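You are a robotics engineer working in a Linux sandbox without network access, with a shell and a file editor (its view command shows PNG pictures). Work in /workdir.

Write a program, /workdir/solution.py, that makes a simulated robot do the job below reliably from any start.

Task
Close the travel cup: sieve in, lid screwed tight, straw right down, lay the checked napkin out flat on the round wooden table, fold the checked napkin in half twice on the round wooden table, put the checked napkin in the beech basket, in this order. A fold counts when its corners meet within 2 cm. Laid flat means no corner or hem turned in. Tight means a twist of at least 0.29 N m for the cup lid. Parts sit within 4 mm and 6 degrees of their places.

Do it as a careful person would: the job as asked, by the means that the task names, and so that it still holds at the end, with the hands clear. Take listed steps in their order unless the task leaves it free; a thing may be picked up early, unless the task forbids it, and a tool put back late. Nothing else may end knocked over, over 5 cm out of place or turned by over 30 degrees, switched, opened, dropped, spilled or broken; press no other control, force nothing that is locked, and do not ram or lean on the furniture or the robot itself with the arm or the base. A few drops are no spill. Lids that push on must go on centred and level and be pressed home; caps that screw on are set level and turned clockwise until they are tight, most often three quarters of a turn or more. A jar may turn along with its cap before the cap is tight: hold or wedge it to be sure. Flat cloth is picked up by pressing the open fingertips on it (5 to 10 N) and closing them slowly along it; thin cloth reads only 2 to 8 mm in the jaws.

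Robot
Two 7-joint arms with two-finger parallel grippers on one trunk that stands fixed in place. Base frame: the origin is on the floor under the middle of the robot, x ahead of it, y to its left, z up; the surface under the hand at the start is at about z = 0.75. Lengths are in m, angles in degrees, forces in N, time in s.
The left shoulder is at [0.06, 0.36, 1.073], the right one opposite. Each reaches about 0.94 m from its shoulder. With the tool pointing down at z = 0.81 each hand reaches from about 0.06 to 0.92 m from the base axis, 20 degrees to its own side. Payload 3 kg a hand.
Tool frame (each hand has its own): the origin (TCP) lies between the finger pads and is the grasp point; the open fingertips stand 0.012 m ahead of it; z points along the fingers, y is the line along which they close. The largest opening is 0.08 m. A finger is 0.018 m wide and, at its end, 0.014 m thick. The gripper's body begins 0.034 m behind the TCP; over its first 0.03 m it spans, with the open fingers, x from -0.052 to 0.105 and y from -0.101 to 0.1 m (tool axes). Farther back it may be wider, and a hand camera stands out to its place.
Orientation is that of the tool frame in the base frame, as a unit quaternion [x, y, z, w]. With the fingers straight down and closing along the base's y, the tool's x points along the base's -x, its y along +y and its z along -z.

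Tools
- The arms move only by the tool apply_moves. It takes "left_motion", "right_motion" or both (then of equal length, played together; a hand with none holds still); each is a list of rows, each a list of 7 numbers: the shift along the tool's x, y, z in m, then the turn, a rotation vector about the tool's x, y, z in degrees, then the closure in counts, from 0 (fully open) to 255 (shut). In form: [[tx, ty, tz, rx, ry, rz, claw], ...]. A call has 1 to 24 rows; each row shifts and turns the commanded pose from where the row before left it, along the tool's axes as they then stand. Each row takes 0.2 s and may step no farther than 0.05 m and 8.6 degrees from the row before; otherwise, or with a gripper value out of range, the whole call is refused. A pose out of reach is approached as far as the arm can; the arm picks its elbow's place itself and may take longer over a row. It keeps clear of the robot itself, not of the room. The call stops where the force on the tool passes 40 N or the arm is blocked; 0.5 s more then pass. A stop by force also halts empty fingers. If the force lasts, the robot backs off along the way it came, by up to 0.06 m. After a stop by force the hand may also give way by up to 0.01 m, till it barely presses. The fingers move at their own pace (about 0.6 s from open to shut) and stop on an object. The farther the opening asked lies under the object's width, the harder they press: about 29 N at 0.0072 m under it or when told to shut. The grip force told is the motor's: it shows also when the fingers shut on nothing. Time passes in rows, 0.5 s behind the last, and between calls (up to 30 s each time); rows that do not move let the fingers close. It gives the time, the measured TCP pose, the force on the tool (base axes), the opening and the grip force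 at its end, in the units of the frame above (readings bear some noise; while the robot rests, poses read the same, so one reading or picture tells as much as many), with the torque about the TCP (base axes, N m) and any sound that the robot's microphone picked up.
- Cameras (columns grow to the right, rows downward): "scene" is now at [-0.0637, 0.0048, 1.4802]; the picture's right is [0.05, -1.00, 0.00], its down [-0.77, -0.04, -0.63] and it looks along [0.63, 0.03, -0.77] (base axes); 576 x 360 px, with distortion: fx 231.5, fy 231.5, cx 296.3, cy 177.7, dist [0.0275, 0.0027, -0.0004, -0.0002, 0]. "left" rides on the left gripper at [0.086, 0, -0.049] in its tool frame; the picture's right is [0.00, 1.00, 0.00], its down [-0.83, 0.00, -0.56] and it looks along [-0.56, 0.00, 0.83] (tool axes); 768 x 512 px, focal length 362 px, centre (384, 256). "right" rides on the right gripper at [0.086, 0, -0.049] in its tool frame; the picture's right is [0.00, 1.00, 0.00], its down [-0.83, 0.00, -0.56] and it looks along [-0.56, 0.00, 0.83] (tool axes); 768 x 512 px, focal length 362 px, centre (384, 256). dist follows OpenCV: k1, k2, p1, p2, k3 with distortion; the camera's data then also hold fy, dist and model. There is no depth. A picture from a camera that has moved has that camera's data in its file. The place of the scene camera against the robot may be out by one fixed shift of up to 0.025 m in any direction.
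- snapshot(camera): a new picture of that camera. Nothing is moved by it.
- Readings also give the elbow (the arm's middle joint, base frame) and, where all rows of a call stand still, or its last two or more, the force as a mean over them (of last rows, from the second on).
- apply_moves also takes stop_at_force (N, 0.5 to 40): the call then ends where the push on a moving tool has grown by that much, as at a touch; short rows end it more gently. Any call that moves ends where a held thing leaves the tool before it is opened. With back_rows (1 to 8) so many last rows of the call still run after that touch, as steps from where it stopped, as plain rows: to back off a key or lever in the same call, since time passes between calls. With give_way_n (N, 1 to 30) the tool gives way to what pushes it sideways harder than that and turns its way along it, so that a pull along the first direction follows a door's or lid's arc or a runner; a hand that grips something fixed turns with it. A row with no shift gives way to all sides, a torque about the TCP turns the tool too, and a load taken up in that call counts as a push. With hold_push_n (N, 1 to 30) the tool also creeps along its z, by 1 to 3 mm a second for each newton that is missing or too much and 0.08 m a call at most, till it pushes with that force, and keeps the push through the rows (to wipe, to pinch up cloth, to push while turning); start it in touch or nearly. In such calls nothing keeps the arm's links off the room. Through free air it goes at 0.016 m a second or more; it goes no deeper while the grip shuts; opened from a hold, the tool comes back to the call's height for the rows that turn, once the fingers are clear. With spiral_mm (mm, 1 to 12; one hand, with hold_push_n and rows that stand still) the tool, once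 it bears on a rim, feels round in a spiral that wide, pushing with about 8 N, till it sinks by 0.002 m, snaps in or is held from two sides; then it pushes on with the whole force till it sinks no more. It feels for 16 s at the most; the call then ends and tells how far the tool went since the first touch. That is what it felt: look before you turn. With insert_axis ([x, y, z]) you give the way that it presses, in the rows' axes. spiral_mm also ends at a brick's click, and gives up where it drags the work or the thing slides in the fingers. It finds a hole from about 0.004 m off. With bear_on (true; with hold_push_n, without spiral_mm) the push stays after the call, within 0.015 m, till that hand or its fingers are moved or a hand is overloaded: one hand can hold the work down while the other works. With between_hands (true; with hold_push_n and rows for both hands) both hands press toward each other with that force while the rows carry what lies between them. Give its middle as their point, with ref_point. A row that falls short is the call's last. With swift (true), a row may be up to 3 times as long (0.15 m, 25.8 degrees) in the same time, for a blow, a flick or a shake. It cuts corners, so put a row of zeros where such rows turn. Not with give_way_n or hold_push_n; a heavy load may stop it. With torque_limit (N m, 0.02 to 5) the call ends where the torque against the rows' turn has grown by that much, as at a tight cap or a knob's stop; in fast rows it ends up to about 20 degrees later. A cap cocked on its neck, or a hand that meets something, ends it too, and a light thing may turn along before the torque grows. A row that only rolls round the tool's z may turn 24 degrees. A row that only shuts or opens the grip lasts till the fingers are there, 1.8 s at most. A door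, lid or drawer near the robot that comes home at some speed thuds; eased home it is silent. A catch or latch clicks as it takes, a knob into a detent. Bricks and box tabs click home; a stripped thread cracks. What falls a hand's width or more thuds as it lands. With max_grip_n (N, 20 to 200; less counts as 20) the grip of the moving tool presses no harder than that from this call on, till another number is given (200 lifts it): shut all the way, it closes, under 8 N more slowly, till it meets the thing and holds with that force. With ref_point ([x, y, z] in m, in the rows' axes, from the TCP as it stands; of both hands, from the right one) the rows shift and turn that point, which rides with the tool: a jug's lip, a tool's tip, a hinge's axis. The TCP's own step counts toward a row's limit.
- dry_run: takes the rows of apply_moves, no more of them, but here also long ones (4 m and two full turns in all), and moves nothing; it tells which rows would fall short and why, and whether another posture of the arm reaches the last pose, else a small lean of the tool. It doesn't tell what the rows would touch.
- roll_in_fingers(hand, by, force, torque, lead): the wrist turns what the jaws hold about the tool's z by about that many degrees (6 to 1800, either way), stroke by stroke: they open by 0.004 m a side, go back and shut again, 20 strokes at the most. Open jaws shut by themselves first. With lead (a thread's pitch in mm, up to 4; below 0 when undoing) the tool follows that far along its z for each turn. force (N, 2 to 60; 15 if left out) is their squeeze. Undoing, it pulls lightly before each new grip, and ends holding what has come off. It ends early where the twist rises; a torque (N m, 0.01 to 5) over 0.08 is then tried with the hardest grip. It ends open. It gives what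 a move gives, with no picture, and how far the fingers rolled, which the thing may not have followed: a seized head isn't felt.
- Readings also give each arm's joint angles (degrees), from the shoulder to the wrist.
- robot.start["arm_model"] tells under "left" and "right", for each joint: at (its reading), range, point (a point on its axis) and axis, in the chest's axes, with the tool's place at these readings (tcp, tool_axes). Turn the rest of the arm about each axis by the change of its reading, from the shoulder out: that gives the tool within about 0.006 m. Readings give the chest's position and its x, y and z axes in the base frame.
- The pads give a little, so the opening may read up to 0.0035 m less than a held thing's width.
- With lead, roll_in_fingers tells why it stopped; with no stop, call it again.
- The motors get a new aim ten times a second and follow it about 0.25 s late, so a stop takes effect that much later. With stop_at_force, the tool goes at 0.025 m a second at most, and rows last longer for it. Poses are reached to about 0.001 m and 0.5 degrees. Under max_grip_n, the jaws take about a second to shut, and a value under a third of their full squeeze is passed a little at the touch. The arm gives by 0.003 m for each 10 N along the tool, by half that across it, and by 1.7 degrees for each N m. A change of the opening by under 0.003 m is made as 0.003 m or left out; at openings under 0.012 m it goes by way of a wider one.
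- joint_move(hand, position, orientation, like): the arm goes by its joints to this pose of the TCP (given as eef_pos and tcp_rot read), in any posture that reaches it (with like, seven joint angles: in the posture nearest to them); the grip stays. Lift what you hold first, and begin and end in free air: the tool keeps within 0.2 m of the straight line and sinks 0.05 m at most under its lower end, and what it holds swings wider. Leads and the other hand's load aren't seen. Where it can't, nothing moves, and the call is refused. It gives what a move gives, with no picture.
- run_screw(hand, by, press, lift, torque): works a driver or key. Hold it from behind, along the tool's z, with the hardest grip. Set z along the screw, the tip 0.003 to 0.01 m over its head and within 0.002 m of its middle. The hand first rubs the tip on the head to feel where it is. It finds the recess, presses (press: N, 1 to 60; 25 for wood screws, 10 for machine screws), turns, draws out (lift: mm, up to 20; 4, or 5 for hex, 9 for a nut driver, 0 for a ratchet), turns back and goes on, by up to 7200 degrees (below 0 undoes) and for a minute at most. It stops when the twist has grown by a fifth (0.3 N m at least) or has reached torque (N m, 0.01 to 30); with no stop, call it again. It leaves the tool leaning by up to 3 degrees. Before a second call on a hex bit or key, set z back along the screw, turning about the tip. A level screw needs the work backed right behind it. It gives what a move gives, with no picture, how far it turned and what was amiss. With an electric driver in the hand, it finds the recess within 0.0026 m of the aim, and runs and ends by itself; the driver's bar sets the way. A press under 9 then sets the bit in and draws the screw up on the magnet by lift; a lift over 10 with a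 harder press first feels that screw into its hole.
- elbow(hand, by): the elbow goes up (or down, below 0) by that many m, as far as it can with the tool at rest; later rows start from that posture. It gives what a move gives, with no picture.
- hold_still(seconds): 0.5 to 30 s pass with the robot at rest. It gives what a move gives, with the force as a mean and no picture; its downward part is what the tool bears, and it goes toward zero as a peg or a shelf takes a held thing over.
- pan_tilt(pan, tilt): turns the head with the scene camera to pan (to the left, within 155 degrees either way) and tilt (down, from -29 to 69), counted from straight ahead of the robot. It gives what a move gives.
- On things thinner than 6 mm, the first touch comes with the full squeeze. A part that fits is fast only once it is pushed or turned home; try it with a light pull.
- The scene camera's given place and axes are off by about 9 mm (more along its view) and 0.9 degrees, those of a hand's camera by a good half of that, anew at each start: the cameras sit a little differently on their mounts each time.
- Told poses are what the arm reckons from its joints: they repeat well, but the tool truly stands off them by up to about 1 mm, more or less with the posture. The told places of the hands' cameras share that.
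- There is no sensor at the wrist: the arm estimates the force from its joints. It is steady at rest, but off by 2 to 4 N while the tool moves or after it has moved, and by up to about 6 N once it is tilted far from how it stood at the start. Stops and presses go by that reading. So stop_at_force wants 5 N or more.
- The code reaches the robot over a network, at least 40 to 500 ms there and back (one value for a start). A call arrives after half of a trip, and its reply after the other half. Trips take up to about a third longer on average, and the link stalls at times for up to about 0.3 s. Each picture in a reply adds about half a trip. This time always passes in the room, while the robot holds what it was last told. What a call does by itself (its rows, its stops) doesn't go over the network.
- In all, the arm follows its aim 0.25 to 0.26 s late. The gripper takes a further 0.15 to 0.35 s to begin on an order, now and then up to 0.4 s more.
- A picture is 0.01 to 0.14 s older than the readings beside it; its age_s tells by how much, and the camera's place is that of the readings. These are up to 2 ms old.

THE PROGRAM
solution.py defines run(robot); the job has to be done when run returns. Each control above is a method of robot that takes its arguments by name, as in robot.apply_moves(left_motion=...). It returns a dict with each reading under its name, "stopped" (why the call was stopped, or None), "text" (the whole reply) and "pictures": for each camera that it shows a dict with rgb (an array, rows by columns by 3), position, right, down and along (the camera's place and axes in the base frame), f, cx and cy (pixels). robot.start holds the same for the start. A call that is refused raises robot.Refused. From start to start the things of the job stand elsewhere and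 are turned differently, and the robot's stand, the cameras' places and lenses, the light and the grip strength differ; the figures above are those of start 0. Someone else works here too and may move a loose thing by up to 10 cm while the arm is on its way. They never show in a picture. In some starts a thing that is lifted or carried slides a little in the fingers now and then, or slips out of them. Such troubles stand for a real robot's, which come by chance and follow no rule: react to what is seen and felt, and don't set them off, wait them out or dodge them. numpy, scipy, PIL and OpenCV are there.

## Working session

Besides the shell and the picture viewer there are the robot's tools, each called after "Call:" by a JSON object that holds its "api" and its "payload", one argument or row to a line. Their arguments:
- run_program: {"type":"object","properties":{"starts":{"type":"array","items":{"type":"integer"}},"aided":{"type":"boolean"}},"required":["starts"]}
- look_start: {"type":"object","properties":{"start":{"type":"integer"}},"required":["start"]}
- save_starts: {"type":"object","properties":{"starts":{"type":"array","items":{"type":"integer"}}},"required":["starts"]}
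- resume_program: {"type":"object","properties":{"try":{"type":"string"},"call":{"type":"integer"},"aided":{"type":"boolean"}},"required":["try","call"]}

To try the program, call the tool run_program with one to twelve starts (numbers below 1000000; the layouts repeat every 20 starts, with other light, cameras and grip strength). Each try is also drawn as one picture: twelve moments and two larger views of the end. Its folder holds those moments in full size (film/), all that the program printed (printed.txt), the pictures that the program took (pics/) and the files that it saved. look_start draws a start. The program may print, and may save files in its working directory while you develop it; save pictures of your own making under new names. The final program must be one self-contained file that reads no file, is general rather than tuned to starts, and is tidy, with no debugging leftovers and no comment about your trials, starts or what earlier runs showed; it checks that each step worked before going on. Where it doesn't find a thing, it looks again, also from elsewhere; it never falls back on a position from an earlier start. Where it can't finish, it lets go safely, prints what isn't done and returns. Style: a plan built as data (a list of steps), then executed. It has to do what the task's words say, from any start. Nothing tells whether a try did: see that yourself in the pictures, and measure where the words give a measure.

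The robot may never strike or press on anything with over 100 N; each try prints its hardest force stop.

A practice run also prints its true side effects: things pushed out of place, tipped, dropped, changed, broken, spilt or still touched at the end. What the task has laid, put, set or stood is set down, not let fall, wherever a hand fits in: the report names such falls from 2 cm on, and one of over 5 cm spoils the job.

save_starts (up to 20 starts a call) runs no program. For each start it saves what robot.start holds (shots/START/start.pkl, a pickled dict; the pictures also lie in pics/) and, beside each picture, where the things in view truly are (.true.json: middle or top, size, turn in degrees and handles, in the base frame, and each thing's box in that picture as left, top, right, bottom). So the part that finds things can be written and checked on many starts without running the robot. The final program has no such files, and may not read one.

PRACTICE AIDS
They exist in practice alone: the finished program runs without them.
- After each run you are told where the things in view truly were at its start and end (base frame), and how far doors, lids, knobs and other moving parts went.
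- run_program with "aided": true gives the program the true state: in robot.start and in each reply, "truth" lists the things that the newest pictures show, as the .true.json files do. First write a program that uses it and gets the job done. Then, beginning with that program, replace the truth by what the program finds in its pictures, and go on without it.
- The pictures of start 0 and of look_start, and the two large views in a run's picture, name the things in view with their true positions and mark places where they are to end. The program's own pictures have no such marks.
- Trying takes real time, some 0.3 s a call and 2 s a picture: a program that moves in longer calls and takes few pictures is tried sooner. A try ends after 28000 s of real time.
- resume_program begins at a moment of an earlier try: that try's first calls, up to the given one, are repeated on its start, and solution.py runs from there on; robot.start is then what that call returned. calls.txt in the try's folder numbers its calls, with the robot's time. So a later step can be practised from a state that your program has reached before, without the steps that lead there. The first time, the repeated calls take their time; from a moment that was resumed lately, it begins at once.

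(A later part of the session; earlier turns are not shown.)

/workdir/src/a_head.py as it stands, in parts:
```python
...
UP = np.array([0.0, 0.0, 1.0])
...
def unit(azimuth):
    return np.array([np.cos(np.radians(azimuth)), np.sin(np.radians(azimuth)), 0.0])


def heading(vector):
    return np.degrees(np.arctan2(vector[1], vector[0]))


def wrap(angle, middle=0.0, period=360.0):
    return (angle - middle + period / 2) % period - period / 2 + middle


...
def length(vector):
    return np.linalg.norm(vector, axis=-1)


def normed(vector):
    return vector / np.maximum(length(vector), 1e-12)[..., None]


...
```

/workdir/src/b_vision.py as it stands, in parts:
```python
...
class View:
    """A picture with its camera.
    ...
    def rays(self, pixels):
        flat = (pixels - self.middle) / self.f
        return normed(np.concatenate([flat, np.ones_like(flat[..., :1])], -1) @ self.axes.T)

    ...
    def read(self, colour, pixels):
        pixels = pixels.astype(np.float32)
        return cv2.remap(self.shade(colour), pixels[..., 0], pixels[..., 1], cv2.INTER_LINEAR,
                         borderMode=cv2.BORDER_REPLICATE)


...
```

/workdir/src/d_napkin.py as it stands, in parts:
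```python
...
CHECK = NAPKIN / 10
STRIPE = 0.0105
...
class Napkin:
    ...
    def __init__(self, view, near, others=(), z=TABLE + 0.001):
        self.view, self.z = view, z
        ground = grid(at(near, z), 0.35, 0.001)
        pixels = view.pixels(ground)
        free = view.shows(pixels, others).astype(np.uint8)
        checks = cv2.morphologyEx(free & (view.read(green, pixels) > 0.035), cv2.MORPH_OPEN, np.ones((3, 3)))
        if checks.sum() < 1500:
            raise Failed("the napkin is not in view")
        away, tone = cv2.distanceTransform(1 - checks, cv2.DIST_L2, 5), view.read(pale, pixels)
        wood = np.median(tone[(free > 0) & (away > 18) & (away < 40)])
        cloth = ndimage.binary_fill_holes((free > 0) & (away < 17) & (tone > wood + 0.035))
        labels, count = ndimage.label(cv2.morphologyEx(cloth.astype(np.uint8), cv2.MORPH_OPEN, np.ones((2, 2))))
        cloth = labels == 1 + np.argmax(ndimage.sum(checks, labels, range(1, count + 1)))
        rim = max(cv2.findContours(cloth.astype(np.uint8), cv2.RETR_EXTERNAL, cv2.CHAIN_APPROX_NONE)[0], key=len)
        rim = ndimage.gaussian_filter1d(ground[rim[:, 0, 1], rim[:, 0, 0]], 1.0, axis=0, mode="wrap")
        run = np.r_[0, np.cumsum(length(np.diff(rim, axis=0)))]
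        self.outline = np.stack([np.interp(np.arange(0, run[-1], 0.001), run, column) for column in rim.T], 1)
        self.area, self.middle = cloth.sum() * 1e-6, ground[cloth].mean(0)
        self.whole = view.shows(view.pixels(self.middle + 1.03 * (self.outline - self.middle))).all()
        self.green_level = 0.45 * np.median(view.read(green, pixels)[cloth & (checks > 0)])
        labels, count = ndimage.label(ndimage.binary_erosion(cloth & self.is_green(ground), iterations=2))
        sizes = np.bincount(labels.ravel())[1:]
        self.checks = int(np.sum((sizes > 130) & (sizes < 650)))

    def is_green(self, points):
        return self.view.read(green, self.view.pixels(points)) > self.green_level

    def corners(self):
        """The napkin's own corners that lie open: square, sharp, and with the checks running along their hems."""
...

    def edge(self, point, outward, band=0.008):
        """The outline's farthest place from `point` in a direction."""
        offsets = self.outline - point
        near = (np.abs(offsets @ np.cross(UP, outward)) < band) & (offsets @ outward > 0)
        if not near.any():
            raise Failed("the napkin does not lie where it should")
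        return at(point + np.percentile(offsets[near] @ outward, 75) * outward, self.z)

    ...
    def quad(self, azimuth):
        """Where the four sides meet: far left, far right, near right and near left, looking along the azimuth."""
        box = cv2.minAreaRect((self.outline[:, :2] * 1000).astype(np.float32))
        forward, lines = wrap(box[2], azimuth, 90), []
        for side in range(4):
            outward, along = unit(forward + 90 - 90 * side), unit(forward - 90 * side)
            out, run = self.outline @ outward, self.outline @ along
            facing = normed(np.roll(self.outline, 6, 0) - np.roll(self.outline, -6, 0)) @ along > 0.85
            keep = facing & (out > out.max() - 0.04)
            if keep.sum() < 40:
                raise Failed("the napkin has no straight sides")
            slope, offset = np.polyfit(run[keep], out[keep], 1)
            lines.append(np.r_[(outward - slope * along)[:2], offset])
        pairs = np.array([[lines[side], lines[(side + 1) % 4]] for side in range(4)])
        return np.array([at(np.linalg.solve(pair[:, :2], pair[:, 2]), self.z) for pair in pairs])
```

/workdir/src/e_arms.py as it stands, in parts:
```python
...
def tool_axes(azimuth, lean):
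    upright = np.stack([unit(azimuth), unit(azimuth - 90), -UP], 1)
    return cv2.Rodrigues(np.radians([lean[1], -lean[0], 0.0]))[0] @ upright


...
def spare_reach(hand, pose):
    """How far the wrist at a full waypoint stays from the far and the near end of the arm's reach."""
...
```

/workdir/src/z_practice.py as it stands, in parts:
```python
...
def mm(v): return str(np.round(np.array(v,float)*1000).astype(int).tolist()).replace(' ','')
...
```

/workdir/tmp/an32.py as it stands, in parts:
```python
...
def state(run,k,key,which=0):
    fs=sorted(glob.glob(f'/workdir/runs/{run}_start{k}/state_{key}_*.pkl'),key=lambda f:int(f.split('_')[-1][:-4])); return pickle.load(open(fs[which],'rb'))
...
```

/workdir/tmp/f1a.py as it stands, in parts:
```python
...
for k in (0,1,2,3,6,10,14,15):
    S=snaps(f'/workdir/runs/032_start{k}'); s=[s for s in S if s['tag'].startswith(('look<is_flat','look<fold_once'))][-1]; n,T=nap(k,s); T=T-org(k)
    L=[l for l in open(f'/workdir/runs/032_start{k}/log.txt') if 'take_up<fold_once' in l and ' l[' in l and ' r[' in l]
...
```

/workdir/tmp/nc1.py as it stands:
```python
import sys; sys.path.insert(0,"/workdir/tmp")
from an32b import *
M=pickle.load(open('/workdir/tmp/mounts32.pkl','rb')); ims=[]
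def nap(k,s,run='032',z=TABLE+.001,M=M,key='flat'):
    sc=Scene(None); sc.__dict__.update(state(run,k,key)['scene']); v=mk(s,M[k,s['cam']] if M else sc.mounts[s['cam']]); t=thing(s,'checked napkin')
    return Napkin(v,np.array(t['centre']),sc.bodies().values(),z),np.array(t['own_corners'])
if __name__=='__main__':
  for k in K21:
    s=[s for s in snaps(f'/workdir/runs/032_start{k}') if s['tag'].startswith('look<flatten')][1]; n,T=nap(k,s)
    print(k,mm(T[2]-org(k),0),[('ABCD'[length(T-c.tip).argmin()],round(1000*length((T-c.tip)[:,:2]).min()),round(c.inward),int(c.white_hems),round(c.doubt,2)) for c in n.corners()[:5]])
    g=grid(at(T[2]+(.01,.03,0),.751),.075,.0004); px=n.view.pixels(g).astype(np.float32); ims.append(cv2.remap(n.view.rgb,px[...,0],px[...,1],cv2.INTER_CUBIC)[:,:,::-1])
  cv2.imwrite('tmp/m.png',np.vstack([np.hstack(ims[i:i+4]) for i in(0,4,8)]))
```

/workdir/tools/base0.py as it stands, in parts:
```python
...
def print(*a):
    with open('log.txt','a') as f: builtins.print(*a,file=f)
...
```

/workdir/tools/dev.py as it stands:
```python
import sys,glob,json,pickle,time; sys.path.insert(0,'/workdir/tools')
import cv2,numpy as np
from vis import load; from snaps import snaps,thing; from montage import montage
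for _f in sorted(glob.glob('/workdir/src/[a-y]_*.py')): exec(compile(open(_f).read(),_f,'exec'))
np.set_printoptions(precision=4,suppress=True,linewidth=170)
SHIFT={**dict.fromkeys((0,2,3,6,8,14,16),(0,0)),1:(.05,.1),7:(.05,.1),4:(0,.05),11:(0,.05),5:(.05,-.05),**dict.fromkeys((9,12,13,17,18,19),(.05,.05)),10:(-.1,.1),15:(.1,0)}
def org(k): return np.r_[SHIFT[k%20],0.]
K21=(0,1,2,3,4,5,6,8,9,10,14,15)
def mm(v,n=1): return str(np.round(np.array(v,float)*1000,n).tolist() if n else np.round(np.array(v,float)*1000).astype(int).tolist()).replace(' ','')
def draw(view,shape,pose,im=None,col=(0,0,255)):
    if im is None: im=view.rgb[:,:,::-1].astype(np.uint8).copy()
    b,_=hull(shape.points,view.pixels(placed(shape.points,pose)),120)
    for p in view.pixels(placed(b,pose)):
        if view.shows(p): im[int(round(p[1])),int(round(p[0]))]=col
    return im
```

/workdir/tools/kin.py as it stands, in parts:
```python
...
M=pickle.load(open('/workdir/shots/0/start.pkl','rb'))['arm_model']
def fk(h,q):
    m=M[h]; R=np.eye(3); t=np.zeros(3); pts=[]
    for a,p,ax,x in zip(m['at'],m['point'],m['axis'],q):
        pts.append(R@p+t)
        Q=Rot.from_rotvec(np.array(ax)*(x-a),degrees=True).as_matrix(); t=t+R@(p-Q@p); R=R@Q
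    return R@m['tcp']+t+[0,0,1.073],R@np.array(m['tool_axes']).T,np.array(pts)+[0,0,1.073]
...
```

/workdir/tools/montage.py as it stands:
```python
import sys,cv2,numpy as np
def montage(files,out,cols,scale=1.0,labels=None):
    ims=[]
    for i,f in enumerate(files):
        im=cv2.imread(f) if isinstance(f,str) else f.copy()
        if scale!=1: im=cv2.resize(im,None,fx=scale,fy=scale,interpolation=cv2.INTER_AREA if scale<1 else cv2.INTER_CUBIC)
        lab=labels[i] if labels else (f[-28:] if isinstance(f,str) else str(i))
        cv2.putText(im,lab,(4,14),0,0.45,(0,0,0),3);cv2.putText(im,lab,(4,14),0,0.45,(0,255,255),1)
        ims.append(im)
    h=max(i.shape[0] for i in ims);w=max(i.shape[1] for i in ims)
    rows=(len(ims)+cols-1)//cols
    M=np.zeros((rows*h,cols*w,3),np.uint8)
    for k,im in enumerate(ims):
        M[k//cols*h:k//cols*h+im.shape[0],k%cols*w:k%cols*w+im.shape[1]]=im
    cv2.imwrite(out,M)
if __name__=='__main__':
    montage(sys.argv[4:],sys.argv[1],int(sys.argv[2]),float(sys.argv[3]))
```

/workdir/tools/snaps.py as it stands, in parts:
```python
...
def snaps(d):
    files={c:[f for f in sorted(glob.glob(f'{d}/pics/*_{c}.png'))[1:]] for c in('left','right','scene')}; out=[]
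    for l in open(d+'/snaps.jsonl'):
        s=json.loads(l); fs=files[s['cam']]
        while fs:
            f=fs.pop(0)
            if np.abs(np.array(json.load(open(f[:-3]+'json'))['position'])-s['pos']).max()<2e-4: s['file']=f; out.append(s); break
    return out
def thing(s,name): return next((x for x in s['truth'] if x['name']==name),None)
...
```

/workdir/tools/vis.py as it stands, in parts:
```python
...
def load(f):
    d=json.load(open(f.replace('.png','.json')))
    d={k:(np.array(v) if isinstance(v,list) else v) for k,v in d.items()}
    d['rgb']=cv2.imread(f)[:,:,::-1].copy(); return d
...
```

View /workdir/tmp/m.png

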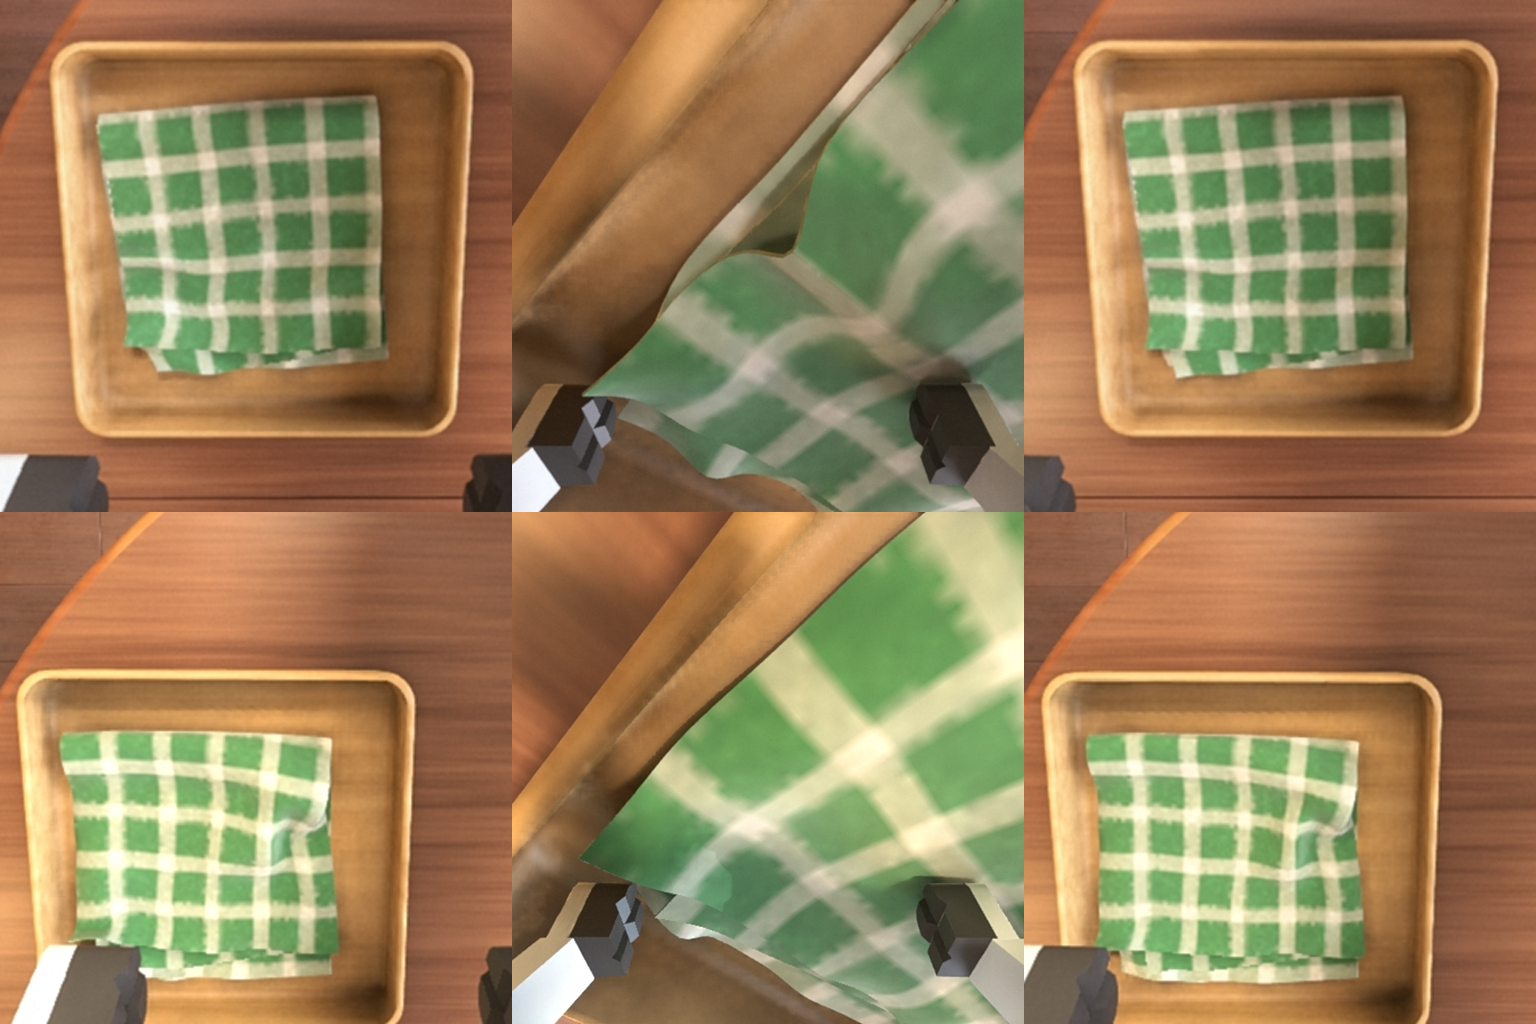

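```bash
cd /workdir; for k in 2 3 10; do echo "== $k"; grep -n -B7 "^Traceback" runs/032_start$k/log.txt | tail -8 | cut -c1-330; done
```

```text
== 2
302-#241 t433 travel<look<fold_twice r[604,-365,1090] F[3,0,2] T-0.16 w0.08 g0 
303-#242 PIC right look<fold_twice<_run_code [[711,-399,751],[382,-417,751],[374,-416,751],[656,-310,751]] 0.5 0.767
304-#243 t435 travel<look<fold_twice r[591,-329,1141] F[2,1,1] T-0.04 w0.08 g0 
305-#244 PIC right look<fold_twice<_run_code [[711,-399,751],[382,-417,751],[374,-416,751],[656,-310,751]] 0.5 0.767
306-#245 t440 travel<land<take_up r[395,-408,835] F[1,-1,-2] T-0.06 w0.08 g0 
307-#246 t443 travel<land<take_up l[404,-261,834] F[-1,0,1] T-0.06 w0.0794 g0 
308-#247 t446 land<take_up<scoop l[402,-261,824] F[2,0,-1] T-0.14 w0.0794 g0 r[396,-408,811] F[0,0,0] T-0.21 w0.08 g0  left hand out of reach, approached as far as the arm can: row 1 (row 1: the arm would meet the other arm; short by 0.013 m and 0.0 degrees)
309:Traceback (most recent call last):
== 3
259-#213 t454 slide<turn_strip<fold_twice r[543,-329,819] F[3,-2,-1] T-0.02 w0.0796 g0 
260-#214 t459 travel<look<fold_twice r[608,-365,1090] F[0,0,2] T0.11 w0.0796 g0 
261-#215 PIC right look<fold_twice<_run_code [[718,-400,751],[386,-413,751],[384,-398,751],[689,-353,751]] 0.48 0.766
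262-#216 t462 travel<look<fold_twice r[600,-332,1141] F[0,0,0] T0.0 w0.0796 g0 
263-#217 PIC right look<fold_twice<_run_code [[718,-400,751],[386,-413,751],[384,-398,751],[689,-353,751]] 0.48 0.766
264-#218 t467 travel<land<take_up r[408,-400,834] F[1,-1,1] T0.14 w0.0796 g0 
265-#219 t470 travel<land<take_up l[408,-248,853] F[0,0,2] T0.12 w0.08 g0  left hand out of reach, approached as far as the arm can: row 10 (row 10: the arm would meet the other arm; short by 0.026 m and 0.0 degrees)
266:Traceback (most recent call last):
== 10
270-#240 t436 slide<turn_strip<fold_twice r[570,-403,764] F[-3,1,6] T0.08 w0.0801 g0 
271-#241 t438 slide<turn_strip<fold_twice r[580,-408,764] F[-4,1,8] T0.13 w0.0801 g0 
272-#242 t439 slide<turn_strip<fold_twice r[581,-408,820] F[1,1,-1] T-0.03 w0.0801 g0 
273-#243 t443 travel<look<fold_twice r[606,-367,1090] F[0,0,0] T0.14 w0.0801 g0 
274-#244 PIC right look<fold_twice<_run_code [[743,-488,751],[411,-475,751],[415,-496,756],[747,-479,751]] 0.5 0.777
275-#245 t448 travel<land<take_up r[448,-482,834] F[0,0,1] T-0.14 w0.0801 g0 
276-#246 t451 travel<land<take_up l[437,-275,868] F[-2,1,1] T-0.1 w0.0798 g0  left hand out of reach, approached as far as the arm can: row 11 (row 11: the arm would meet the other arm; short by 0.035 m and 0.0 degrees)
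277:Traceback (most recent call last):
```

View /workdir/start0/pics/000_scene.png

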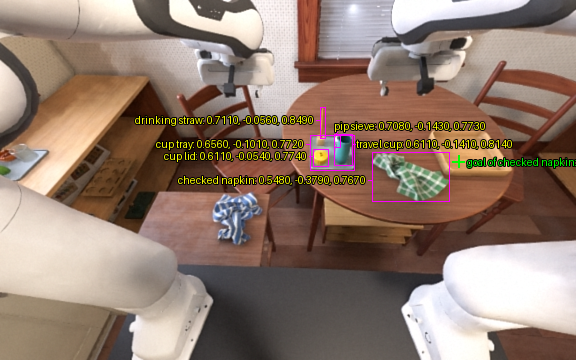

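```bash
cd /workdir; tail -2 runs/032_start10/calls.txt | cut -c1-300; ls runs/032_start10/film | tr '\n' ' '; ls tools; python3 tools/montage.py tmp/m.png 3 0.8 $(ls runs/032_start10/film/* | tail -1) $(ls runs/032_start3/film/* | tail -1) $(ls runs/032_start2/film/* | tail -1); python3 - <<'E'
import sys,json; sys.path.insert(0,'/workdir/tools')
from dev import *
v=View(load('/workdir/start0/pics/000_scene.png'))
for px in[(70,265),(300,266),(500,268),(575,270),(20,330)]:
    r=v.rays(np.array(px,float)); print(px,[np.round(v.position+r*(z-v.position[2])/r[2],3).tolist() for z in(.74,)])
import pickle
st=pickle.load(open('/workdir/shots/0/start.pkl','rb')); print(json.dumps(st['arm_model']['right'],default=lambda a:np.array(a).tolist())[:1500])
E
```

```text
246 451.3 s apply_moves
247 454.2 s apply_moves
00_0s.png 01_20s.png 02_48s.png 03_72s.png 04_96s.png 05_124s.png 06_145s.png 07_193s.png 08_241s.png 09_302s.png 10_379s.png 11_454s.png base0.py
base1.py
build.sh
cloth1.py
cloth2.py
cloth3.py
dev.py
fake.py
kin.py
last.sh
montage.py
pics.py
sh.py
short.sh
smoke.py
smoke_cup.py
snaps.py
vis.py
(70, 265) [[0.152, 0.728, 0.74]]
(300, 266) [[0.183, 0.003, 0.74]]
(500, 268) [[0.206, -0.622, 0.74]]
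(575, 270) [[0.211, -0.852, 0.74]]
(20, 330) [[-0.021, 0.748, 0.74]]
{"at": [5.41, -18.47, 8.49, 127.53, 2.83, 70.8, 12.55], "range": [[-164.0, 164.0], [-99.0, 99.0], [-164.0, 164.0], [6.0, 174.0], [-164.0, 164.0], [-33.0, 179.0], [-209.0, 119.0]], "point": [[0.06, -0.36, 0.0], [0.06, -0.36, 0.0], [-0.0397, -0.3694, 0.2997], [0.0362, -0.35, 0.3256], [0.4158, -0.2614, 0.2769], [0.4158, -0.2614, 0.2769], [0.5016, -0.2424, 0.1699]], "axis": [[0.0, 0.0, 1.0], [-0.0942, 0.9956, 0.0], [-0.3154, -0.0298, 0.9485], [-0.2327, 0.9714, -0.0468], [0.9217, 0.2049, -0.3294], [-0.2171, 0.9762, -0.0002], [-0.0004, -0.0003, -1.0]], "slides": [false, false, false, false, false, false, false], "tcp": [0.5016, -0.2424, 0.0699], "tool_axes": [[-1.0, 0.0002, 0.0004], [0.0002, 1.0, -0.0003], [-0.0004, -0.0003, -1.0]]}
```

View /workdir/tmp/m.png

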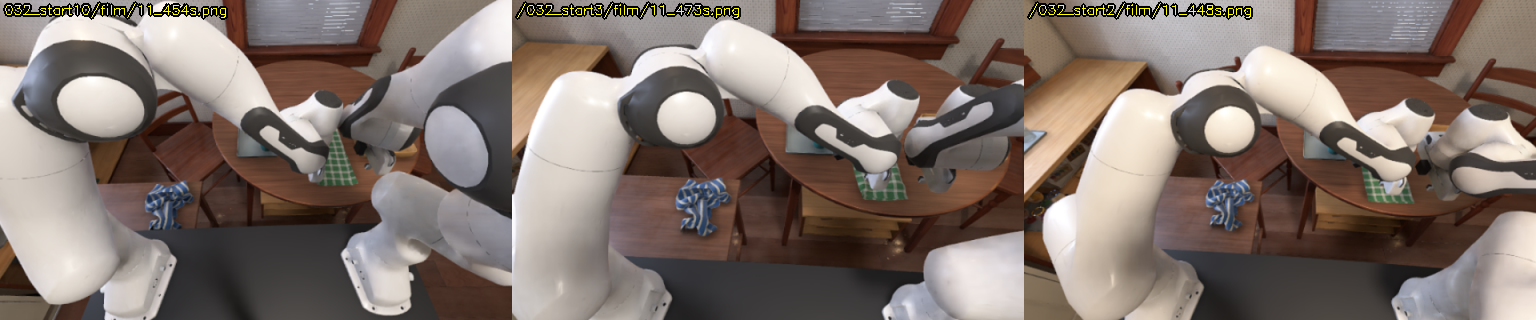

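```bash
cd /workdir; cat tools/kin.py | cut -c1-220; cat tools/smoke.py | cut -c1-220; cat tools/fake.py | cut -c1-200; grep -h "^t=.* r \[" runs/031_start9/log.txt | sed 's/ e=.* q=/ q=/' | cut -c1-110 | head -12
```

```text
import pickle,numpy as np,sys
from scipy.spatial.transform import Rotation as Rot
from scipy.optimize import least_squares
sys.path.insert(0,'/workdir/tools')
from base1 import frame,u
M=pickle.load(open('/workdir/shots/0/start.pkl','rb'))['arm_model']
def fk(h,q):
    m=M[h]; R=np.eye(3); t=np.zeros(3); pts=[]
    for a,p,ax,x in zip(m['at'],m['point'],m['axis'],q):
        pts.append(R@p+t)
        Q=Rot.from_rotvec(np.array(ax)*(x-a),degrees=True).as_matrix(); t=t+R@(p-Q@p); R=R@Q
    return R@m['tcp']+t+[0,0,1.073],R@np.array(m['tool_axes']).T,np.array(pts)+[0,0,1.073]
def ik(h,p,R,q0,wt=0.0002):
    lo,hi=np.array(M[h]['range']).T
    def f(q):
        a,A,_=fk(h,q); return np.r_[a-p,0.2*Rot.from_matrix(A@R.T).as_rotvec(),wt*np.radians(q-q0)]
    r=least_squares(f,np.clip(q0,lo+3,hi-3),bounds=(lo+2,hi-2)); return r.x,np.linalg.norm(r.fun[:6])
"""smoke test: kinematic fake robot with a flat rendered table; napkin state from the calling step"""
import sys,os,pickle,json,traceback,time; sys.path.insert(0,'/workdir/tools')
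import numpy as np,cv2
from fake import Fake; from vis import load; from snaps import snaps
from scipy.spatial.transform import Rotation as Rot
os.makedirs('/workdir/tmp/dry',exist_ok=True); os.chdir('/workdir/tmp/dry'); os.system('rm -f log.txt snaps.jsonl')
G={}; exec(compile(open('/workdir/solution.py').read(),'solution.py','exec'),G)
k=int(sys.argv[1]); O=np.r_[G['SHIFT'][k],0]; S=snaps(f'/workdir/runs/021_start{k}')
mount=pickle.load(open('/workdir/tmp/cal021b.pkl','rb'))
real=lambda cam,tag:[load(s['file']) for s in S if s['cam']==cam and s['tag']==tag]
class F(Fake):
    near={}; rect=None; draped=1e9
    def __init__(s,k):
        super().__init__(k); s.q={'right':real('right','cal')+real('right','draped')+[real('right','')[0]]*2+real('right','')[1:],'left':real('left','cal')*2}; s.worst=1
    def apply_moves(s,**kw):
        for h in('left','right'):
            if h+'_motion' in kw:
                p=np.array(s.st[h+'_eef_pos']); R=Rot.from_quat(s.st[h+'_tcp_rot'])
                for r in kw[h+'_motion']:
                    p=p+R.apply(r[:3]); R=R*Rot.from_rotvec(r[3:6],degrees=True); f=R.as_matrix()[:,2]; w=p-0.207*f-G['SHOULDER'][h]
                    sp=min(0.719-np.hypot(w@f,np.linalg.norm(np.cross(w,f))-0.088),np.hypot(w@f,np.linalg.norm(np.cross(w,f))-0.088)-0.21)
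                    if sp<0.0: print('\nREACH',h,round(sp,3),np.round(p-O,3),[x.name for x in traceback.extract_stack()[-8:-1]]); break
                    sc=G.get('SC')
                    if sc and 'block' in sc.poses and (step:=[x.name for x in traceback.extract_stack()]) :
                        q=((sc.obstacles()-p)@R.as_matrix())[:,None]; B=G['hand_boxes'](0.08*(1-r[6]/255)); c=np.linalg.norm(np.maximum(np.maximum(B[:,0::2]-q,q-B[:,1::2]),0),axis=2).min()
                        key=h[0]+':'+'<'.join(x for x in step[::-1] if x not in('apply_moves','call','feel','move','go','each','practise','run','<module>','sl','dr','do','execute'))
                        if c<min(0.014,s.near.get(key,(1,))[0]): s.near[key]=(round(float(c),4),G['mm'](p-O))
        return super().apply_moves(**kw)
    def snapshot(s,camera):
        names=[f.name for f in traceback.extract_stack()]; fr={f.f_code.co_name:f for f,_ in traceback.walk_stack(None)}
        if camera=='scene': return dict(pictures={camera:load(f'/workdir/shots/{k}/pics/000_scene.png')})
        if 'survey' in names: return dict(pictures={camera:s.q[camera].pop(0)})
        if 'flatten' in names and s.st['time']<s.draped: return dict(pictures={camera:real('right','')[0 if 'look' in names else -1]})
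        n=fr.get('look',fr.get('fold_twice',fr.get('stow',fr.get('is_stowed',fr.get('pat'))))).f_locals; n=n.get('self') or n['n']
        if 'flatten' in names: s.rect=(n.lane(-0.02),.33,.33,0)
        if 'is_flat' in names: s.rect=(n.lane(0),.33,.33,0)
        if 'fold_once' in names: s.rect=(n.lane(-fr['fold_once'].f_locals['back']),.33,.33,0)
        if 'is_folded_once' in names: s.rect=(n.lane(-0.095),.168,.33,0)
        if 'fold_twice' in names and 'look' in names: s.rect=(s.slid,.33,.168,n.fold_azimuth)
        if 'fold_twice' in names and 'look' not in names: s.rect=(s.slid+(0.0825-fr['fold_twice'].f_locals['drag'])*G['unit'](n.fold_azimuth),.165,.165,n.fold_azimuth)
        p=np.array(s.st[camera+'_eef_pos']); R=Rot.from_quat(s.st[camera+'_tcp_rot']).as_matrix()
        c=dict(position=p+R@[0.086,0,-0.049],right=R[:,1],down=R@[-0.827,0,-0.5622],along=R@[-0.5622,0,0.827],f=362.5,cx=384.,cy=256.,rgb=np.zeros((512,768,3)))
        v=G['View'](c,n.scene.mounts[camera]); px=np.stack(np.meshgrid(np.arange(768.),np.arange(512.)),-1); im=np.zeros((512,768,3),np.uint8)+np.uint8([180,115,85])
        P=v.points(px,.751)-s.rect[0]; a=P@G['unit'](s.rect[3])+s.rect[1]/2; b=P@G['unit'](s.rect[3]+90)+s.rect[2]/2; m=(a>0)&(a<s.rect[1])&(b>0)&(b<s.rect[2])
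        im[m]=(215,220,205); im[m&(a%.033<.0225)&(b%.033<.0225)]=(85,160,100)
        P=np.abs(v.points(px,.788)-O-(.651,-.656,0)); im[(P[...,0]<.116)&(P[...,1]<.116)]=(230,190,120); c['rgb']=im
        return dict(pictures={camera:c})
f=F(k); slide=G['NapkinWork'].slide
def sl(self,*a): slide(self,*a); f.slid=G['at'](self.arms.place('right'),.751)
G['NapkinWork'].slide=sl; drape=G['NapkinWork'].drape
def dr(self): drape(self); f.draped=0
G['NapkinWork'].drape=dr
bodies=G['Arms'].bodies; view=G['Scene'].view
def vw(self,hand):
    v=view(self,hand); G['SC']=self
    if 'block' in self.poses:
        for n,z in(('sieve',.889),('lid',.893),('straw',.948)): self.poses[n][:3]=G['at'](self.place('cup'),z)
    if np.linalg.norm(v.position-self.arms.place(hand)-self.arms.axes(hand)@[0.086,0,-0.049])>0.018: v.fingers=[]
    return v
G['Scene'].view=vw
G['SKIP']=('sieve','lid','straw'); t=time.time(); G['run'](f); print('\nrobot time',round(f.st['time']),'cpu',round(time.time()-t))
for k_,v_ in f.near.items(): print('NEAR',k_,v_)
import pickle,numpy as np,sys,glob,json
from scipy.spatial.transform import Rotation as Rot
sys.path.insert(0,'/workdir/tools'); from vis import load
class Fake:
    class Refused(Exception): pass
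    def __init__(s,k=0):
        s.start=pickle.load(open(f'/workdir/shots/{k}/start.pkl','rb')); s.start['truth']=json.load(open(f'/workdir/shots/{k}/pics/000_scene.true.json'))['things']; s.st=dict(s.start,stopped=None,text
    def apply_moves(s,**k):
        for h in('left','right'):
            if h+'_motion' not in k: continue
            p=np.array(s.st[h+'_eef_pos']); R=Rot.from_quat(s.st[h+'_tcp_rot']); assert 1<=len(k[h+'_motion'])<=24
            for r in k[h+'_motion']:
                assert np.linalg.norm(r[:3])<=0.05 and (np.linalg.norm(r[3:6])<=8.6 or np.linalg.norm(r[3:5])<1e-6),r
                p=p+R.apply(r[:3]); R=R*Rot.from_rotvec(r[3:6],degrees=True)
            s.st[h+'_eef_pos']=p.tolist(); s.st[h+'_tcp_rot']=R.as_quat().tolist(); s.st[h+'_width']=max(0.002,0.08*(1-r[6]/255))
        s.st['time']+=0.5+0.2*len(k[h+'_motion'] if h+'_motion' in k else k['left_motion']); return dict(s.st)
    def snapshot(s,camera): return dict(text='',pictures={camera:s.pic},truth=s.truth())
t=179.8 r [0.5791,-0.3154,0.9925] az=170 q=[-42,17,48,113,-7,75,20]  
t=183.9 r [0.4289,-0.3748,0.9003] az=258 q=[-41,-15,43,161,20,32,-95]  
t=185.7 r [0.4372,-0.336,0.8705] az=258 q=[-43,-6,49,160,12,25,-83]  
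t=187.7 r [0.4726,-0.3435,0.7667] az=258 q=[-29,23,22,149,-48,12,-40]  
t=189.4 r [0.4728,-0.3431,0.7632] az=258 q=[-29,24,22,148,-48,12,-40]  
t=190.6 r [0.4753,-0.3442,0.7635] az=258 q=[-29,24,22,148,-48,12,-40] stopped in row 3 (right hand): the force
t=192.1 r [0.4791,-0.3439,0.7629] az=258 q=[-30,25,23,147,-47,12,-41] stopped in row 4 (right hand): the force
t=196.1 r [0.5026,-0.349,0.763] az=259 q=[-30,27,24,143,-45,14,-44]  
t=197.6 r [0.5026,-0.3493,0.778] az=258 q=[-34,24,28,144,-40,18,-48]  
t=201.8 r [0.3366,-0.3153,0.7787] az=257 q=[-50,14,42,171,-33,5,-52]  
t=207.3 r [0.5281,-0.3712,0.7695] az=259 q=[-41,30,30,140,-51,14,-44]  
t=208.9 r [0.5289,-0.371,0.7649] az=259 q=[-40,31,29,140,-52,14,-43]  
```

```bash
cd /workdir; cat > tmp/post1.py <<'E'
import sys; sys.path.insert(0,'/workdir/tools')
from dev import *
import kin
lo,hi=np.array(kin.M['right']['range']).T
def solve(h,P,R,q1,q0):
    lo,hi=np.array(kin.M[h]['range']).T
    def f(q):
        a,A,_=kin.fk(h,np.r_[q1,q]); return np.r_[a-P,0.2*Rotation.from_matrix(A@R.T).as_rotvec()]
    r=least_squares(f,np.clip(q0[1:],lo[1:]+3,hi[1:]-3),bounds=(lo[1:]+1,hi[1:]-1)); return np.r_[q1,r.x],np.linalg.norm(r.fun)
if __name__=='__main__':
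  for P in[(.35,-.38,.764),(.40,-.41,.764),(.52,-.42,.77)]:
    for splay in(0,7):
        R=tool_axes(270,splay*unit(90)); print(P,splay)
        for q1 in(20,0,-20,-40,-60,-80,-100):
            seen=[]
            for q0 in([0,20,-q1,150,0,30,-90],[0,20,-q1,150,-70,10,-20],[0,20,-q1,150,70,10,-160],[0,-20,-q1,160,0,-20,-90],[0,20,-q1,160,150,10,100]):
                q,e=solve('right',np.array(P),R,q1,np.array(q0,float))
                if e<1e-4 and not any(np.abs(q-s).max()<3 for s in seen):
                    seen.append(q); pts=kin.fk('right',q)[2]; print('  ',np.round(q).astype(int),'elbow',np.round(pts[3],2),'u',round(heading(pts[6]-pts[5])))
E
python3 tmp/post1.py
```

```text
(0.35, -0.38, 0.764) 0
   [  20   16   -7  163   74    2 -150] elbow [ 0.22 -0.31  1.35] u -60
   [  20   26  -37  151 -116  -17   13] elbow [ 0.26 -0.34  1.33] u 103
   [   0   15   10  167   54   -3 -134] elbow [ 0.22 -0.35  1.36] u -44
   [-20  16   0 164 -69   0 -42] elbow [ 0.21 -0.42  1.36] u 48
   [-40  17  18 163 -79   5 -34] elbow [ 0.2  -0.45  1.35] u 56
   [ -40   31   49  154  102  -23 -188] elbow [ 0.26 -0.45  1.32] u -98
   [-60  21  36 162 -85  12 -31] elbow [ 0.19 -0.49  1.35] u 59
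   [-80  29  53 162 -90  23 -30] elbow [ 0.16 -0.54  1.33] u 60
   [-100   51   66  162  -98   46  -33] elbow [ 0.09 -0.64  1.25] u 57
   [-100  -35  121  162   93   30 -157] elbow [ 0.17 -0.16  1.31] u -67
(0.35, -0.38, 0.764) 7
   [  20   15  -11  162   79   10 -159] elbow [ 0.21 -0.32  1.36] u -66
   [  20   30  -42  153 -102  -27   -5] elbow [ 0.28 -0.34  1.31] u 85
   [   0   14    7  163   73    5 -156] elbow [ 0.22 -0.35  1.36] u -61
   [   0   26  -22  149 -121  -18   12] elbow [ 0.27 -0.39  1.32] u 100
   [ -20   15   25  165   61    1 -147] elbow [ 0.22 -0.38  1.36] u -51
   [-40  17  18 168 -43  -2 -69] elbow [ 0.2  -0.45  1.35] u 28
   [-60  21  32 163 -73   5 -47] elbow [ 0.19 -0.49  1.34] u 49
   [ -60   41   62  153  100  -29 -196] elbow [ 0.24 -0.53  1.29] u -109
   [-80  29  48 162 -84  16 -41] elbow [ 0.16 -0.55  1.32] u 54
   [-100   48   62  162  -93   36  -40] elbow [ 0.09 -0.63  1.26] u 55
   [-100  -38  116  162   95   40 -162] elbow [ 0.17 -0.15  1.3 ] u -69
(0.4, -0.41, 0.764) 0
   [  20   18  -16  159   54    6 -138] elbow [ 0.23 -0.32  1.35] u -48
   [  20   34  -39  138 -124  -25   23] elbow [ 0.29 -0.33  1.3 ] u 113
   [   0   16   -2  162   24    2 -116] elbow [ 0.23 -0.36  1.35] u -26
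   [-20  17   4 161 -31   2 -75] elbow [ 0.22 -0.41  1.35] u 15
   [-20  30  17 133 154 -20 110] elbow [ 0.28 -0.41  1.31] u -160
   [-40  19  18 158 -57   7 -56] elbow [ 0.21 -0.45  1.35] u 34
   [-60  23  36 156 -71  14 -46] elbow [ 0.2  -0.5   1.34] u 44
   [-80  33  53 155 -82  26 -41] elbow [ 0.16 -0.56  1.31] u 49
   [-100   60   68  154  -95   53  -40] elbow [ 0.09 -0.66  1.21] u 50
   [-100  -53  114  154   93   47 -157] elbow [ 0.18 -0.1   1.23] u -67
(0.4, -0.41, 0.764) 7
   [  20   18  -19  156   64   14 -151] elbow [ 0.23 -0.33  1.35] u -57
   [   0   17   -1  158   53    9 -143] elbow [ 0.23 -0.36  1.35] u -47
   [   0   32  -22  135 -133  -25   26] elbow [ 0.29 -0.39  1.3 ] u 113
   [ -20   16   15  160   33    5 -129] elbow [ 0.22 -0.4   1.35] u -32
   [-40  18  24 162 -10   3 -97] elbow [ 0.21 -0.44  1.35] u 1
   [-40  34  34 133 148 -22 109] elbow [ 0.27 -0.48  1.3 ] u -169
   [-60  23  34 158 -51   9 -67] elbow [ 0.19 -0.5   1.34] u 30
   [-80  33  50 155 -72  20 -53] elbow [ 0.16 -0.56  1.31] u 43
   [-100   56   65  154  -88   44  -47] elbow [ 0.08 -0.65  1.22] u 49
   [-100  -60  110  154   96   62 -161] elbow [ 0.19 -0.09  1.2 ] u -68
(0.52, -0.42, 0.77) 0
   [  20   26  -22  140   33   18 -122] elbow [ 0.27 -0.32  1.32] u -32
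   [   0   24   -6  142    9   14 -104] elbow [ 0.26 -0.37  1.33] u -14
   [-20  24  10 142 -16  15 -86] elbow [ 0.26 -0.42  1.33] u 4
   [-40  28  26 140 -39  19 -69] elbow [ 0.25 -0.47  1.32] u 21
   [-60  36  44 137 -59  28 -56] elbow [ 0.23 -0.53  1.3 ] u 34
   [-80  56  64 135 -80  49 -47] elbow [ 0.18 -0.63  1.22] u 43
(0.52, -0.42, 0.77) 7
   [  20   27  -23  138   47   24 -135] elbow [ 0.27 -0.32  1.32] u -38
   [   0   24   -5  140   30   19 -123] elbow [ 0.26 -0.37  1.33] u -26
   [ -20   24   11  141    9   16 -108] elbow [ 0.26 -0.41  1.33] u -10
   [-40  27  26 141 -18  17 -89] elbow [ 0.24 -0.47  1.32] u 9
   [-60  35  42 138 -45  23 -70] elbow [ 0.22 -0.53  1.3 ] u 28
   [-80  54  61 135 -71  42 -55] elbow [ 0.18 -0.62  1.23] u 42
```

```bash
cd /workdir; cat src/c_things.py | cut -c1-200 | head -45; cat > tmp/post2.py <<'E'
import sys; sys.path.insert(0,'/workdir/tmp')
from post1 import *
from an32b import *
for k in K21:
    st=state('032',k,'sieve')['scene']; print(k,'table',mm(st['poses']['table'][:3]-org(k)-[.833,-.381,.75]),end=' ')
    for s in snaps(f'/workdir/runs/032_start{k}'):
        t=thing(s,'checked napkin')
        if t and s['tag'].startswith('look<fold_once'):
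            T=np.array(t['own_corners'])-org(k); print([(round(1000*(length(c[:2]-[.833,-.381])-.505)),round(1000*(c[2]-.751))) for c in T[2:]],end='')
    print()
for O in[(0,0),(-.1,.1),(.1,0),(.05,.1)]:
  for th in(45,60):
    P=np.r_[np.array([.377,-.64])+O,.758]; R=tool_axes(315,th*unit(45)); print(O,th,round(spare_reach('right',dict(to=P,azimuth=315,lean=th*unit(45))),3))
    for q1 in(-40,-70,-100,-130):
        seen=[]
        for q0 in([0,30,0,150,0,30,-90],[0,40,30,130,-70,60,-20],[0,40,0,130,70,60,-160],[0,40,0,130,-140,60,60]):
            q,e=solve('right',P,R,q1,np.array(q0,float))
            if e<1e-4 and not any(np.abs(q-s).max()<3 for s in seen):
                seen.append(q); pts=kin.fk('right',q)[2]; print('  ',np.round(q).astype(int),'elbow',np.round(pts[3],2),'wrist',np.round(pts[5],2))
E
python3 tmp/post2.py
```

```text
# ---------------------------------------------------------------- the rigid things

TRAY_FLOOR = TABLE + 0.004
TABLE_RADIUS = 0.505
CUP_HEIGHT, SIEVE_HEIGHT, LID_SKIRT, LID_HEIGHT, STRAW_LENGTH = 0.120, 0.039, 0.030, 0.040, 0.190

# The pose of a thing is that of the middle of its rim or top.
SHAPES = {
    "cup": Shape(circles((0.0237, 0.0)), dark),
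    "sieve": Shape(circles((0.0193, 0.0)), dark),
    "lid": Shape(circles((0.0305, 0.0), (0.0305, -LID_SKIRT)), yellow, 0.02),
    "straw": Shape(circles((0.0027, 0.0), count=24), dark, 0.03, 0.0004, 60),
    "straw shaft": Shape(circles((0.004, 0.0), (0.004, -0.05), count=24), orange),
    "straw tip": Shape(circles((0.004, 0.0), (0.004, 0.025), count=24), orange),
    "tray": Shape(np.vstack([rectangle(0.202, 0.182, 0.01), rectangle(0.198, 0.178, 0.01) - 0.011 * UP]),
                  grey, 0.03, 0.002),
    "basket": Shape(rectangle(0.232, 0.232, 0.02), pale, 0.015, 0.002),
    "table": Shape(circles((TABLE_RADIUS, 0.0), count=240), light, 0.02, 0.004, 900),
}
STANDING = {"cup": TRAY_FLOOR + CUP_HEIGHT, "sieve": TRAY_FLOOR + SIEVE_HEIGHT, "lid": TRAY_FLOOR + LID_SKIRT,
            "straw": TRAY_FLOOR + STRAW_LENGTH, "tray": TABLE + 0.011, "basket": TABLE + 0.038, "table": TABLE}
TURNS = {"tray": range(-90, 90, 3), "basket": range(-45, 45, 3)}


def straw_end(views, places, inward):
    """Which of these places is an end of the straw, if it runs from there in the given directions."""
    votes = 0
    for view, run in itertools.product(views, np.r_[-0.022:-0.005:0.004, 0.002:0.03:0.005, 0.03:0.14:0.015]):
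        pixels = view.pixels(places + run * inward)
        votes = votes + np.sign(run) * view.shows(pixels) * np.clip(view.read(orange, pixels), 0, 0.1)
    return places[np.unravel_index(votes.argmax(), votes.shape)]


def find(views, name, near, reach, z=None):
    """The fit of a thing that stands upright within `reach` of a place, with its top at z."""
    shape, centre = SHAPES[name], at(near, STANDING[name] if z is None else z)
    if name == "straw":
        centre, reach = straw_end(views, grid(centre, reach, 0.002), -UP), 0.016
    pose = match(views, shape, centre, reach, TURNS.get(name, (0,)))
    reaches = (3, 2) if name == "straw" else (8, 4, 2)
    return fit(views, shape, pose, [0.005, 0.005, 0, 0, 0, 3 * (name in TURNS)], reaches)


def trace(views, name, place, tilt=0.0):
0 table [0.2,-2.1,0.0] [(15, -30), (9, -32)][(15, -30), (9, -32)]
1 table [-1.6,0.4,0.0] [(16, -19), (14, -26)][(16, -19), (14, -26)]
2 table [-0.4,0.5,0.0] [(8, -4), (10, -7)][(8, -4), (10, -7)]
3 table [-0.1,-0.2,0.0] [(-31, 0), (-29, 0)][(-31, 0), (-29, 0)]
4 table [2.3,-0.2,0.0] 
5 table [-1.6,-0.4,0.0] 
6 table [4.6,0.6,0.0] [(26, -19), (11, -30)][(26, -19), (11, -30)][(26, -19), (11, -30)]
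8 table [-0.2,0.0,0.0] 
9 table [-2.8,-2.5,0.0] 
10 table [0.9,-1.3,0.0] [(17, -21), (13, -27)][(17, -21), (13, -27)]
14 table [0.4,0.1,0.0] [(16, -16), (16, -22)][(16, -16), (16, -22)]
15 table [0.0,0.4,0.0] [(12, -6), (9, -7)][(12, -6), (9, -7)]
(0, 0) 45 0.167
   [-130   66   57  141  -35   28 -181] elbow [-0.08 -0.64  1.16] wrist [ 0.21 -0.68  0.91]
(0, 0) 60 0.194
   [-130   68   56  138   -8   34 -206] elbow [-0.09 -0.64  1.15] wrist [ 0.21 -0.7   0.9 ]
(-0.1, 0.1) 45 0.046
   [-100   50   21  136 -142  -31  -76] elbow [ 0.04 -0.65  1.22] wrist [ 0.15 -0.7   0.84]
(-0.1, 0.1) 60 0.081
   [-130   44   49  158   29   32  117] elbow [-0.06 -0.6   1.26] wrist [ 0.15 -0.61  0.93]
(0.1, 0) 45 0.222
   [-100   53   51  132   14   21 -208] elbow [ 0.07 -0.65  1.22] wrist [ 0.34 -0.67  0.93]
(0.1, 0) 60 0.24
(0.05, 0.1) 45 0.123
   [-130   83   56  144  -75   30 -146] elbow [-0.09 -0.65  1.06] wrist [ 0.25 -0.62  0.87]
(0.05, 0.1) 60 0.142
   [-130   83   53  145  -43   23 -177] elbow [-0.1  -0.65  1.06] wrist [ 0.24 -0.61  0.86]
```

```bash
cd /workdir
python3 - <<'E'
import re
p='/workdir/src/d_napkin.py'; s=open(p).read()
s=s.replace('''        self.area, self.middle =''','''        self.normals = np.cross(normed(np.roll(self.outline, -6, 0) - np.roll(self.outline, 6, 0)), UP)
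        self.area, self.middle =''')
s=s.replace('''            facing = normed(np.roll(self.outline, 6, 0) - np.roll(self.outline, -6, 0)) @ along > 0.85
            keep = facing & (out > out.max() - 0.04)
''','''            keep = (self.normals @ outward > 0.85) & (out > out.max() - 0.04)
''')
s=s.replace('''    def edge(self, point''','''    def has_white_hem(self, outward):
        """Whether the hem that faces this way is the white one, rather than the hem opposite."""
        shares = [self.is_green(self.outline[self.normals @ way > 0.9] - 0.005 * way).mean() for way in (outward, -outward)]
        return shares[0] < shares[1]

    def check_start(self, point, along, across, reach):
        """How far along from a point, up to a check's length, a stripe begins; judged from a band beside that line."""
        s, t = np.meshgrid(np.arange(0, reach, 0.0005), np.arange(0.003, 0.034, 0.001))
        white = ~self.is_green(point + s[..., None] * along + t[..., None] * across)
        phase = np.angle(np.sum((white - white.mean()) * np.exp(2j * np.pi * s / CHECK)))
        return (phase / (2 * np.pi) * CHECK - STRIPE / 2) % CHECK

    def edge(self, point''')
open(p,'w').write(s)
E
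cat > tmp/ml1.py <<'E'
import sys; sys.path.insert(0,"/workdir/tmp")
from nc1 import *
for k in K21:
    for s in snaps(f'/workdir/runs/032_start{k}'):
        if not s['tag'].startswith('look<is_flat'): continue
        n,T=nap(k,s); q=n.quad(0); fw=normed(q[0]+q[1]-q[2]-q[3]); wf=n.has_white_hem(fw); out=[]
        for (f,nr,tf,tn,sg) in((q[0],q[3],T[0],T[3],1),(q[1],q[2],T[1],T[2],-1)):
            al=normed(nr-f); ac=-sg*normed(q[0]-q[1]); mid=(f+nr)/2; e=n.edge(mid+0.04*ac,-ac)
            p=e-CHECK*al; d=n.check_start(p,al,ac,2*CHECK)+(0 if wf else STRIPE); m=e+wrap(d,0,CHECK)*al
            out.append((round(1000*(m-(tf+tn)/2)@al,1),round(1000*wrap(d,0,CHECK),1),round(1000*length(tf-tn))))
        tips=np.array([c.tip for c in n.corners() if c.doubt<.45])
        print(k,wf,n.has_white_hem(unit(90)),out,n.checks,[round(1000*length(tips-c).min()) for c in q],[round(c.doubt,2) for c in n.corners()],n.whole)
E
python3 tmp/ml1.py
```

```text
0 True True [(np.float64(1.6), np.float64(0.6), 333), (np.float64(0.9), np.float64(0.5), 329)] 100 [2, 5, 5, 4] [np.float64(0.14), np.float64(0.19), np.float64(0.23), np.float64(0.29), np.float64(0.85), np.float64(0.91)] True
1 True True [(np.float64(2.1), np.float64(-2.3), 334), (np.float64(4.0), np.float64(2.0), 325)] 100 [1, 6, 333, 9] [np.float64(0.16), np.float64(0.2), np.float64(0.33), np.float64(0.48), np.float64(0.78), np.float64(0.9)] True
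2 True True [(np.float64(0.9), np.float64(0.4), 332), (np.float64(1.2), np.float64(-0.5), 328)] 100 [1, 5, 9, 3] [np.float64(0.15), np.float64(0.23), np.float64(0.25), np.float64(0.29), np.float64(0.43)] True
3 True True [(np.float64(2.1), np.float64(0.8), 333), (np.float64(1.7), np.float64(1.5), 329)] 100 [1, 5, 4, 4] [np.float64(0.09), np.float64(0.17), np.float64(0.19), np.float64(0.29), np.float64(0.69), np.float64(0.79)] True
6 True True [(np.float64(2.1), np.float64(1.6), 332), (np.float64(-0.3), np.float64(-0.3), 332)] 100 [0, 5, 6, 2] [np.float64(0.11), np.float64(0.12), np.float64(0.18), np.float64(0.25), np.float64(0.31), np.float64(0.8)] True
10 True True [(np.float64(0.7), np.float64(-2.1), 333), (np.float64(0.1), np.float64(1.9), 330)] 100 [1, 4, 4, 9] [np.float64(0.15), np.float64(0.21), np.float64(0.23), np.float64(0.28), np.float64(0.57), np.float64(0.95)] True
14 True True [(np.float64(1.3), np.float64(0.9), 334), (np.float64(-0.3), np.float64(1.1), 330)] 100 [1, 4, 4, 3] [np.float64(0.18), np.float64(0.18), np.float64(0.19), np.float64(0.23), np.float64(0.28), np.float64(0.96)] True
15 True True [(np.float64(1.3), np.float64(0.8), 331), (np.float64(-0.4), np.float64(-1.1), 332)] 100 [2, 4, 6, 3] [np.float64(0.15), np.float64(0.16), np.float64(0.21), np.float64(0.34), np.float64(0.67), np.float64(0.93), np.float64(0.94), np.float64(1.02)] True
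```

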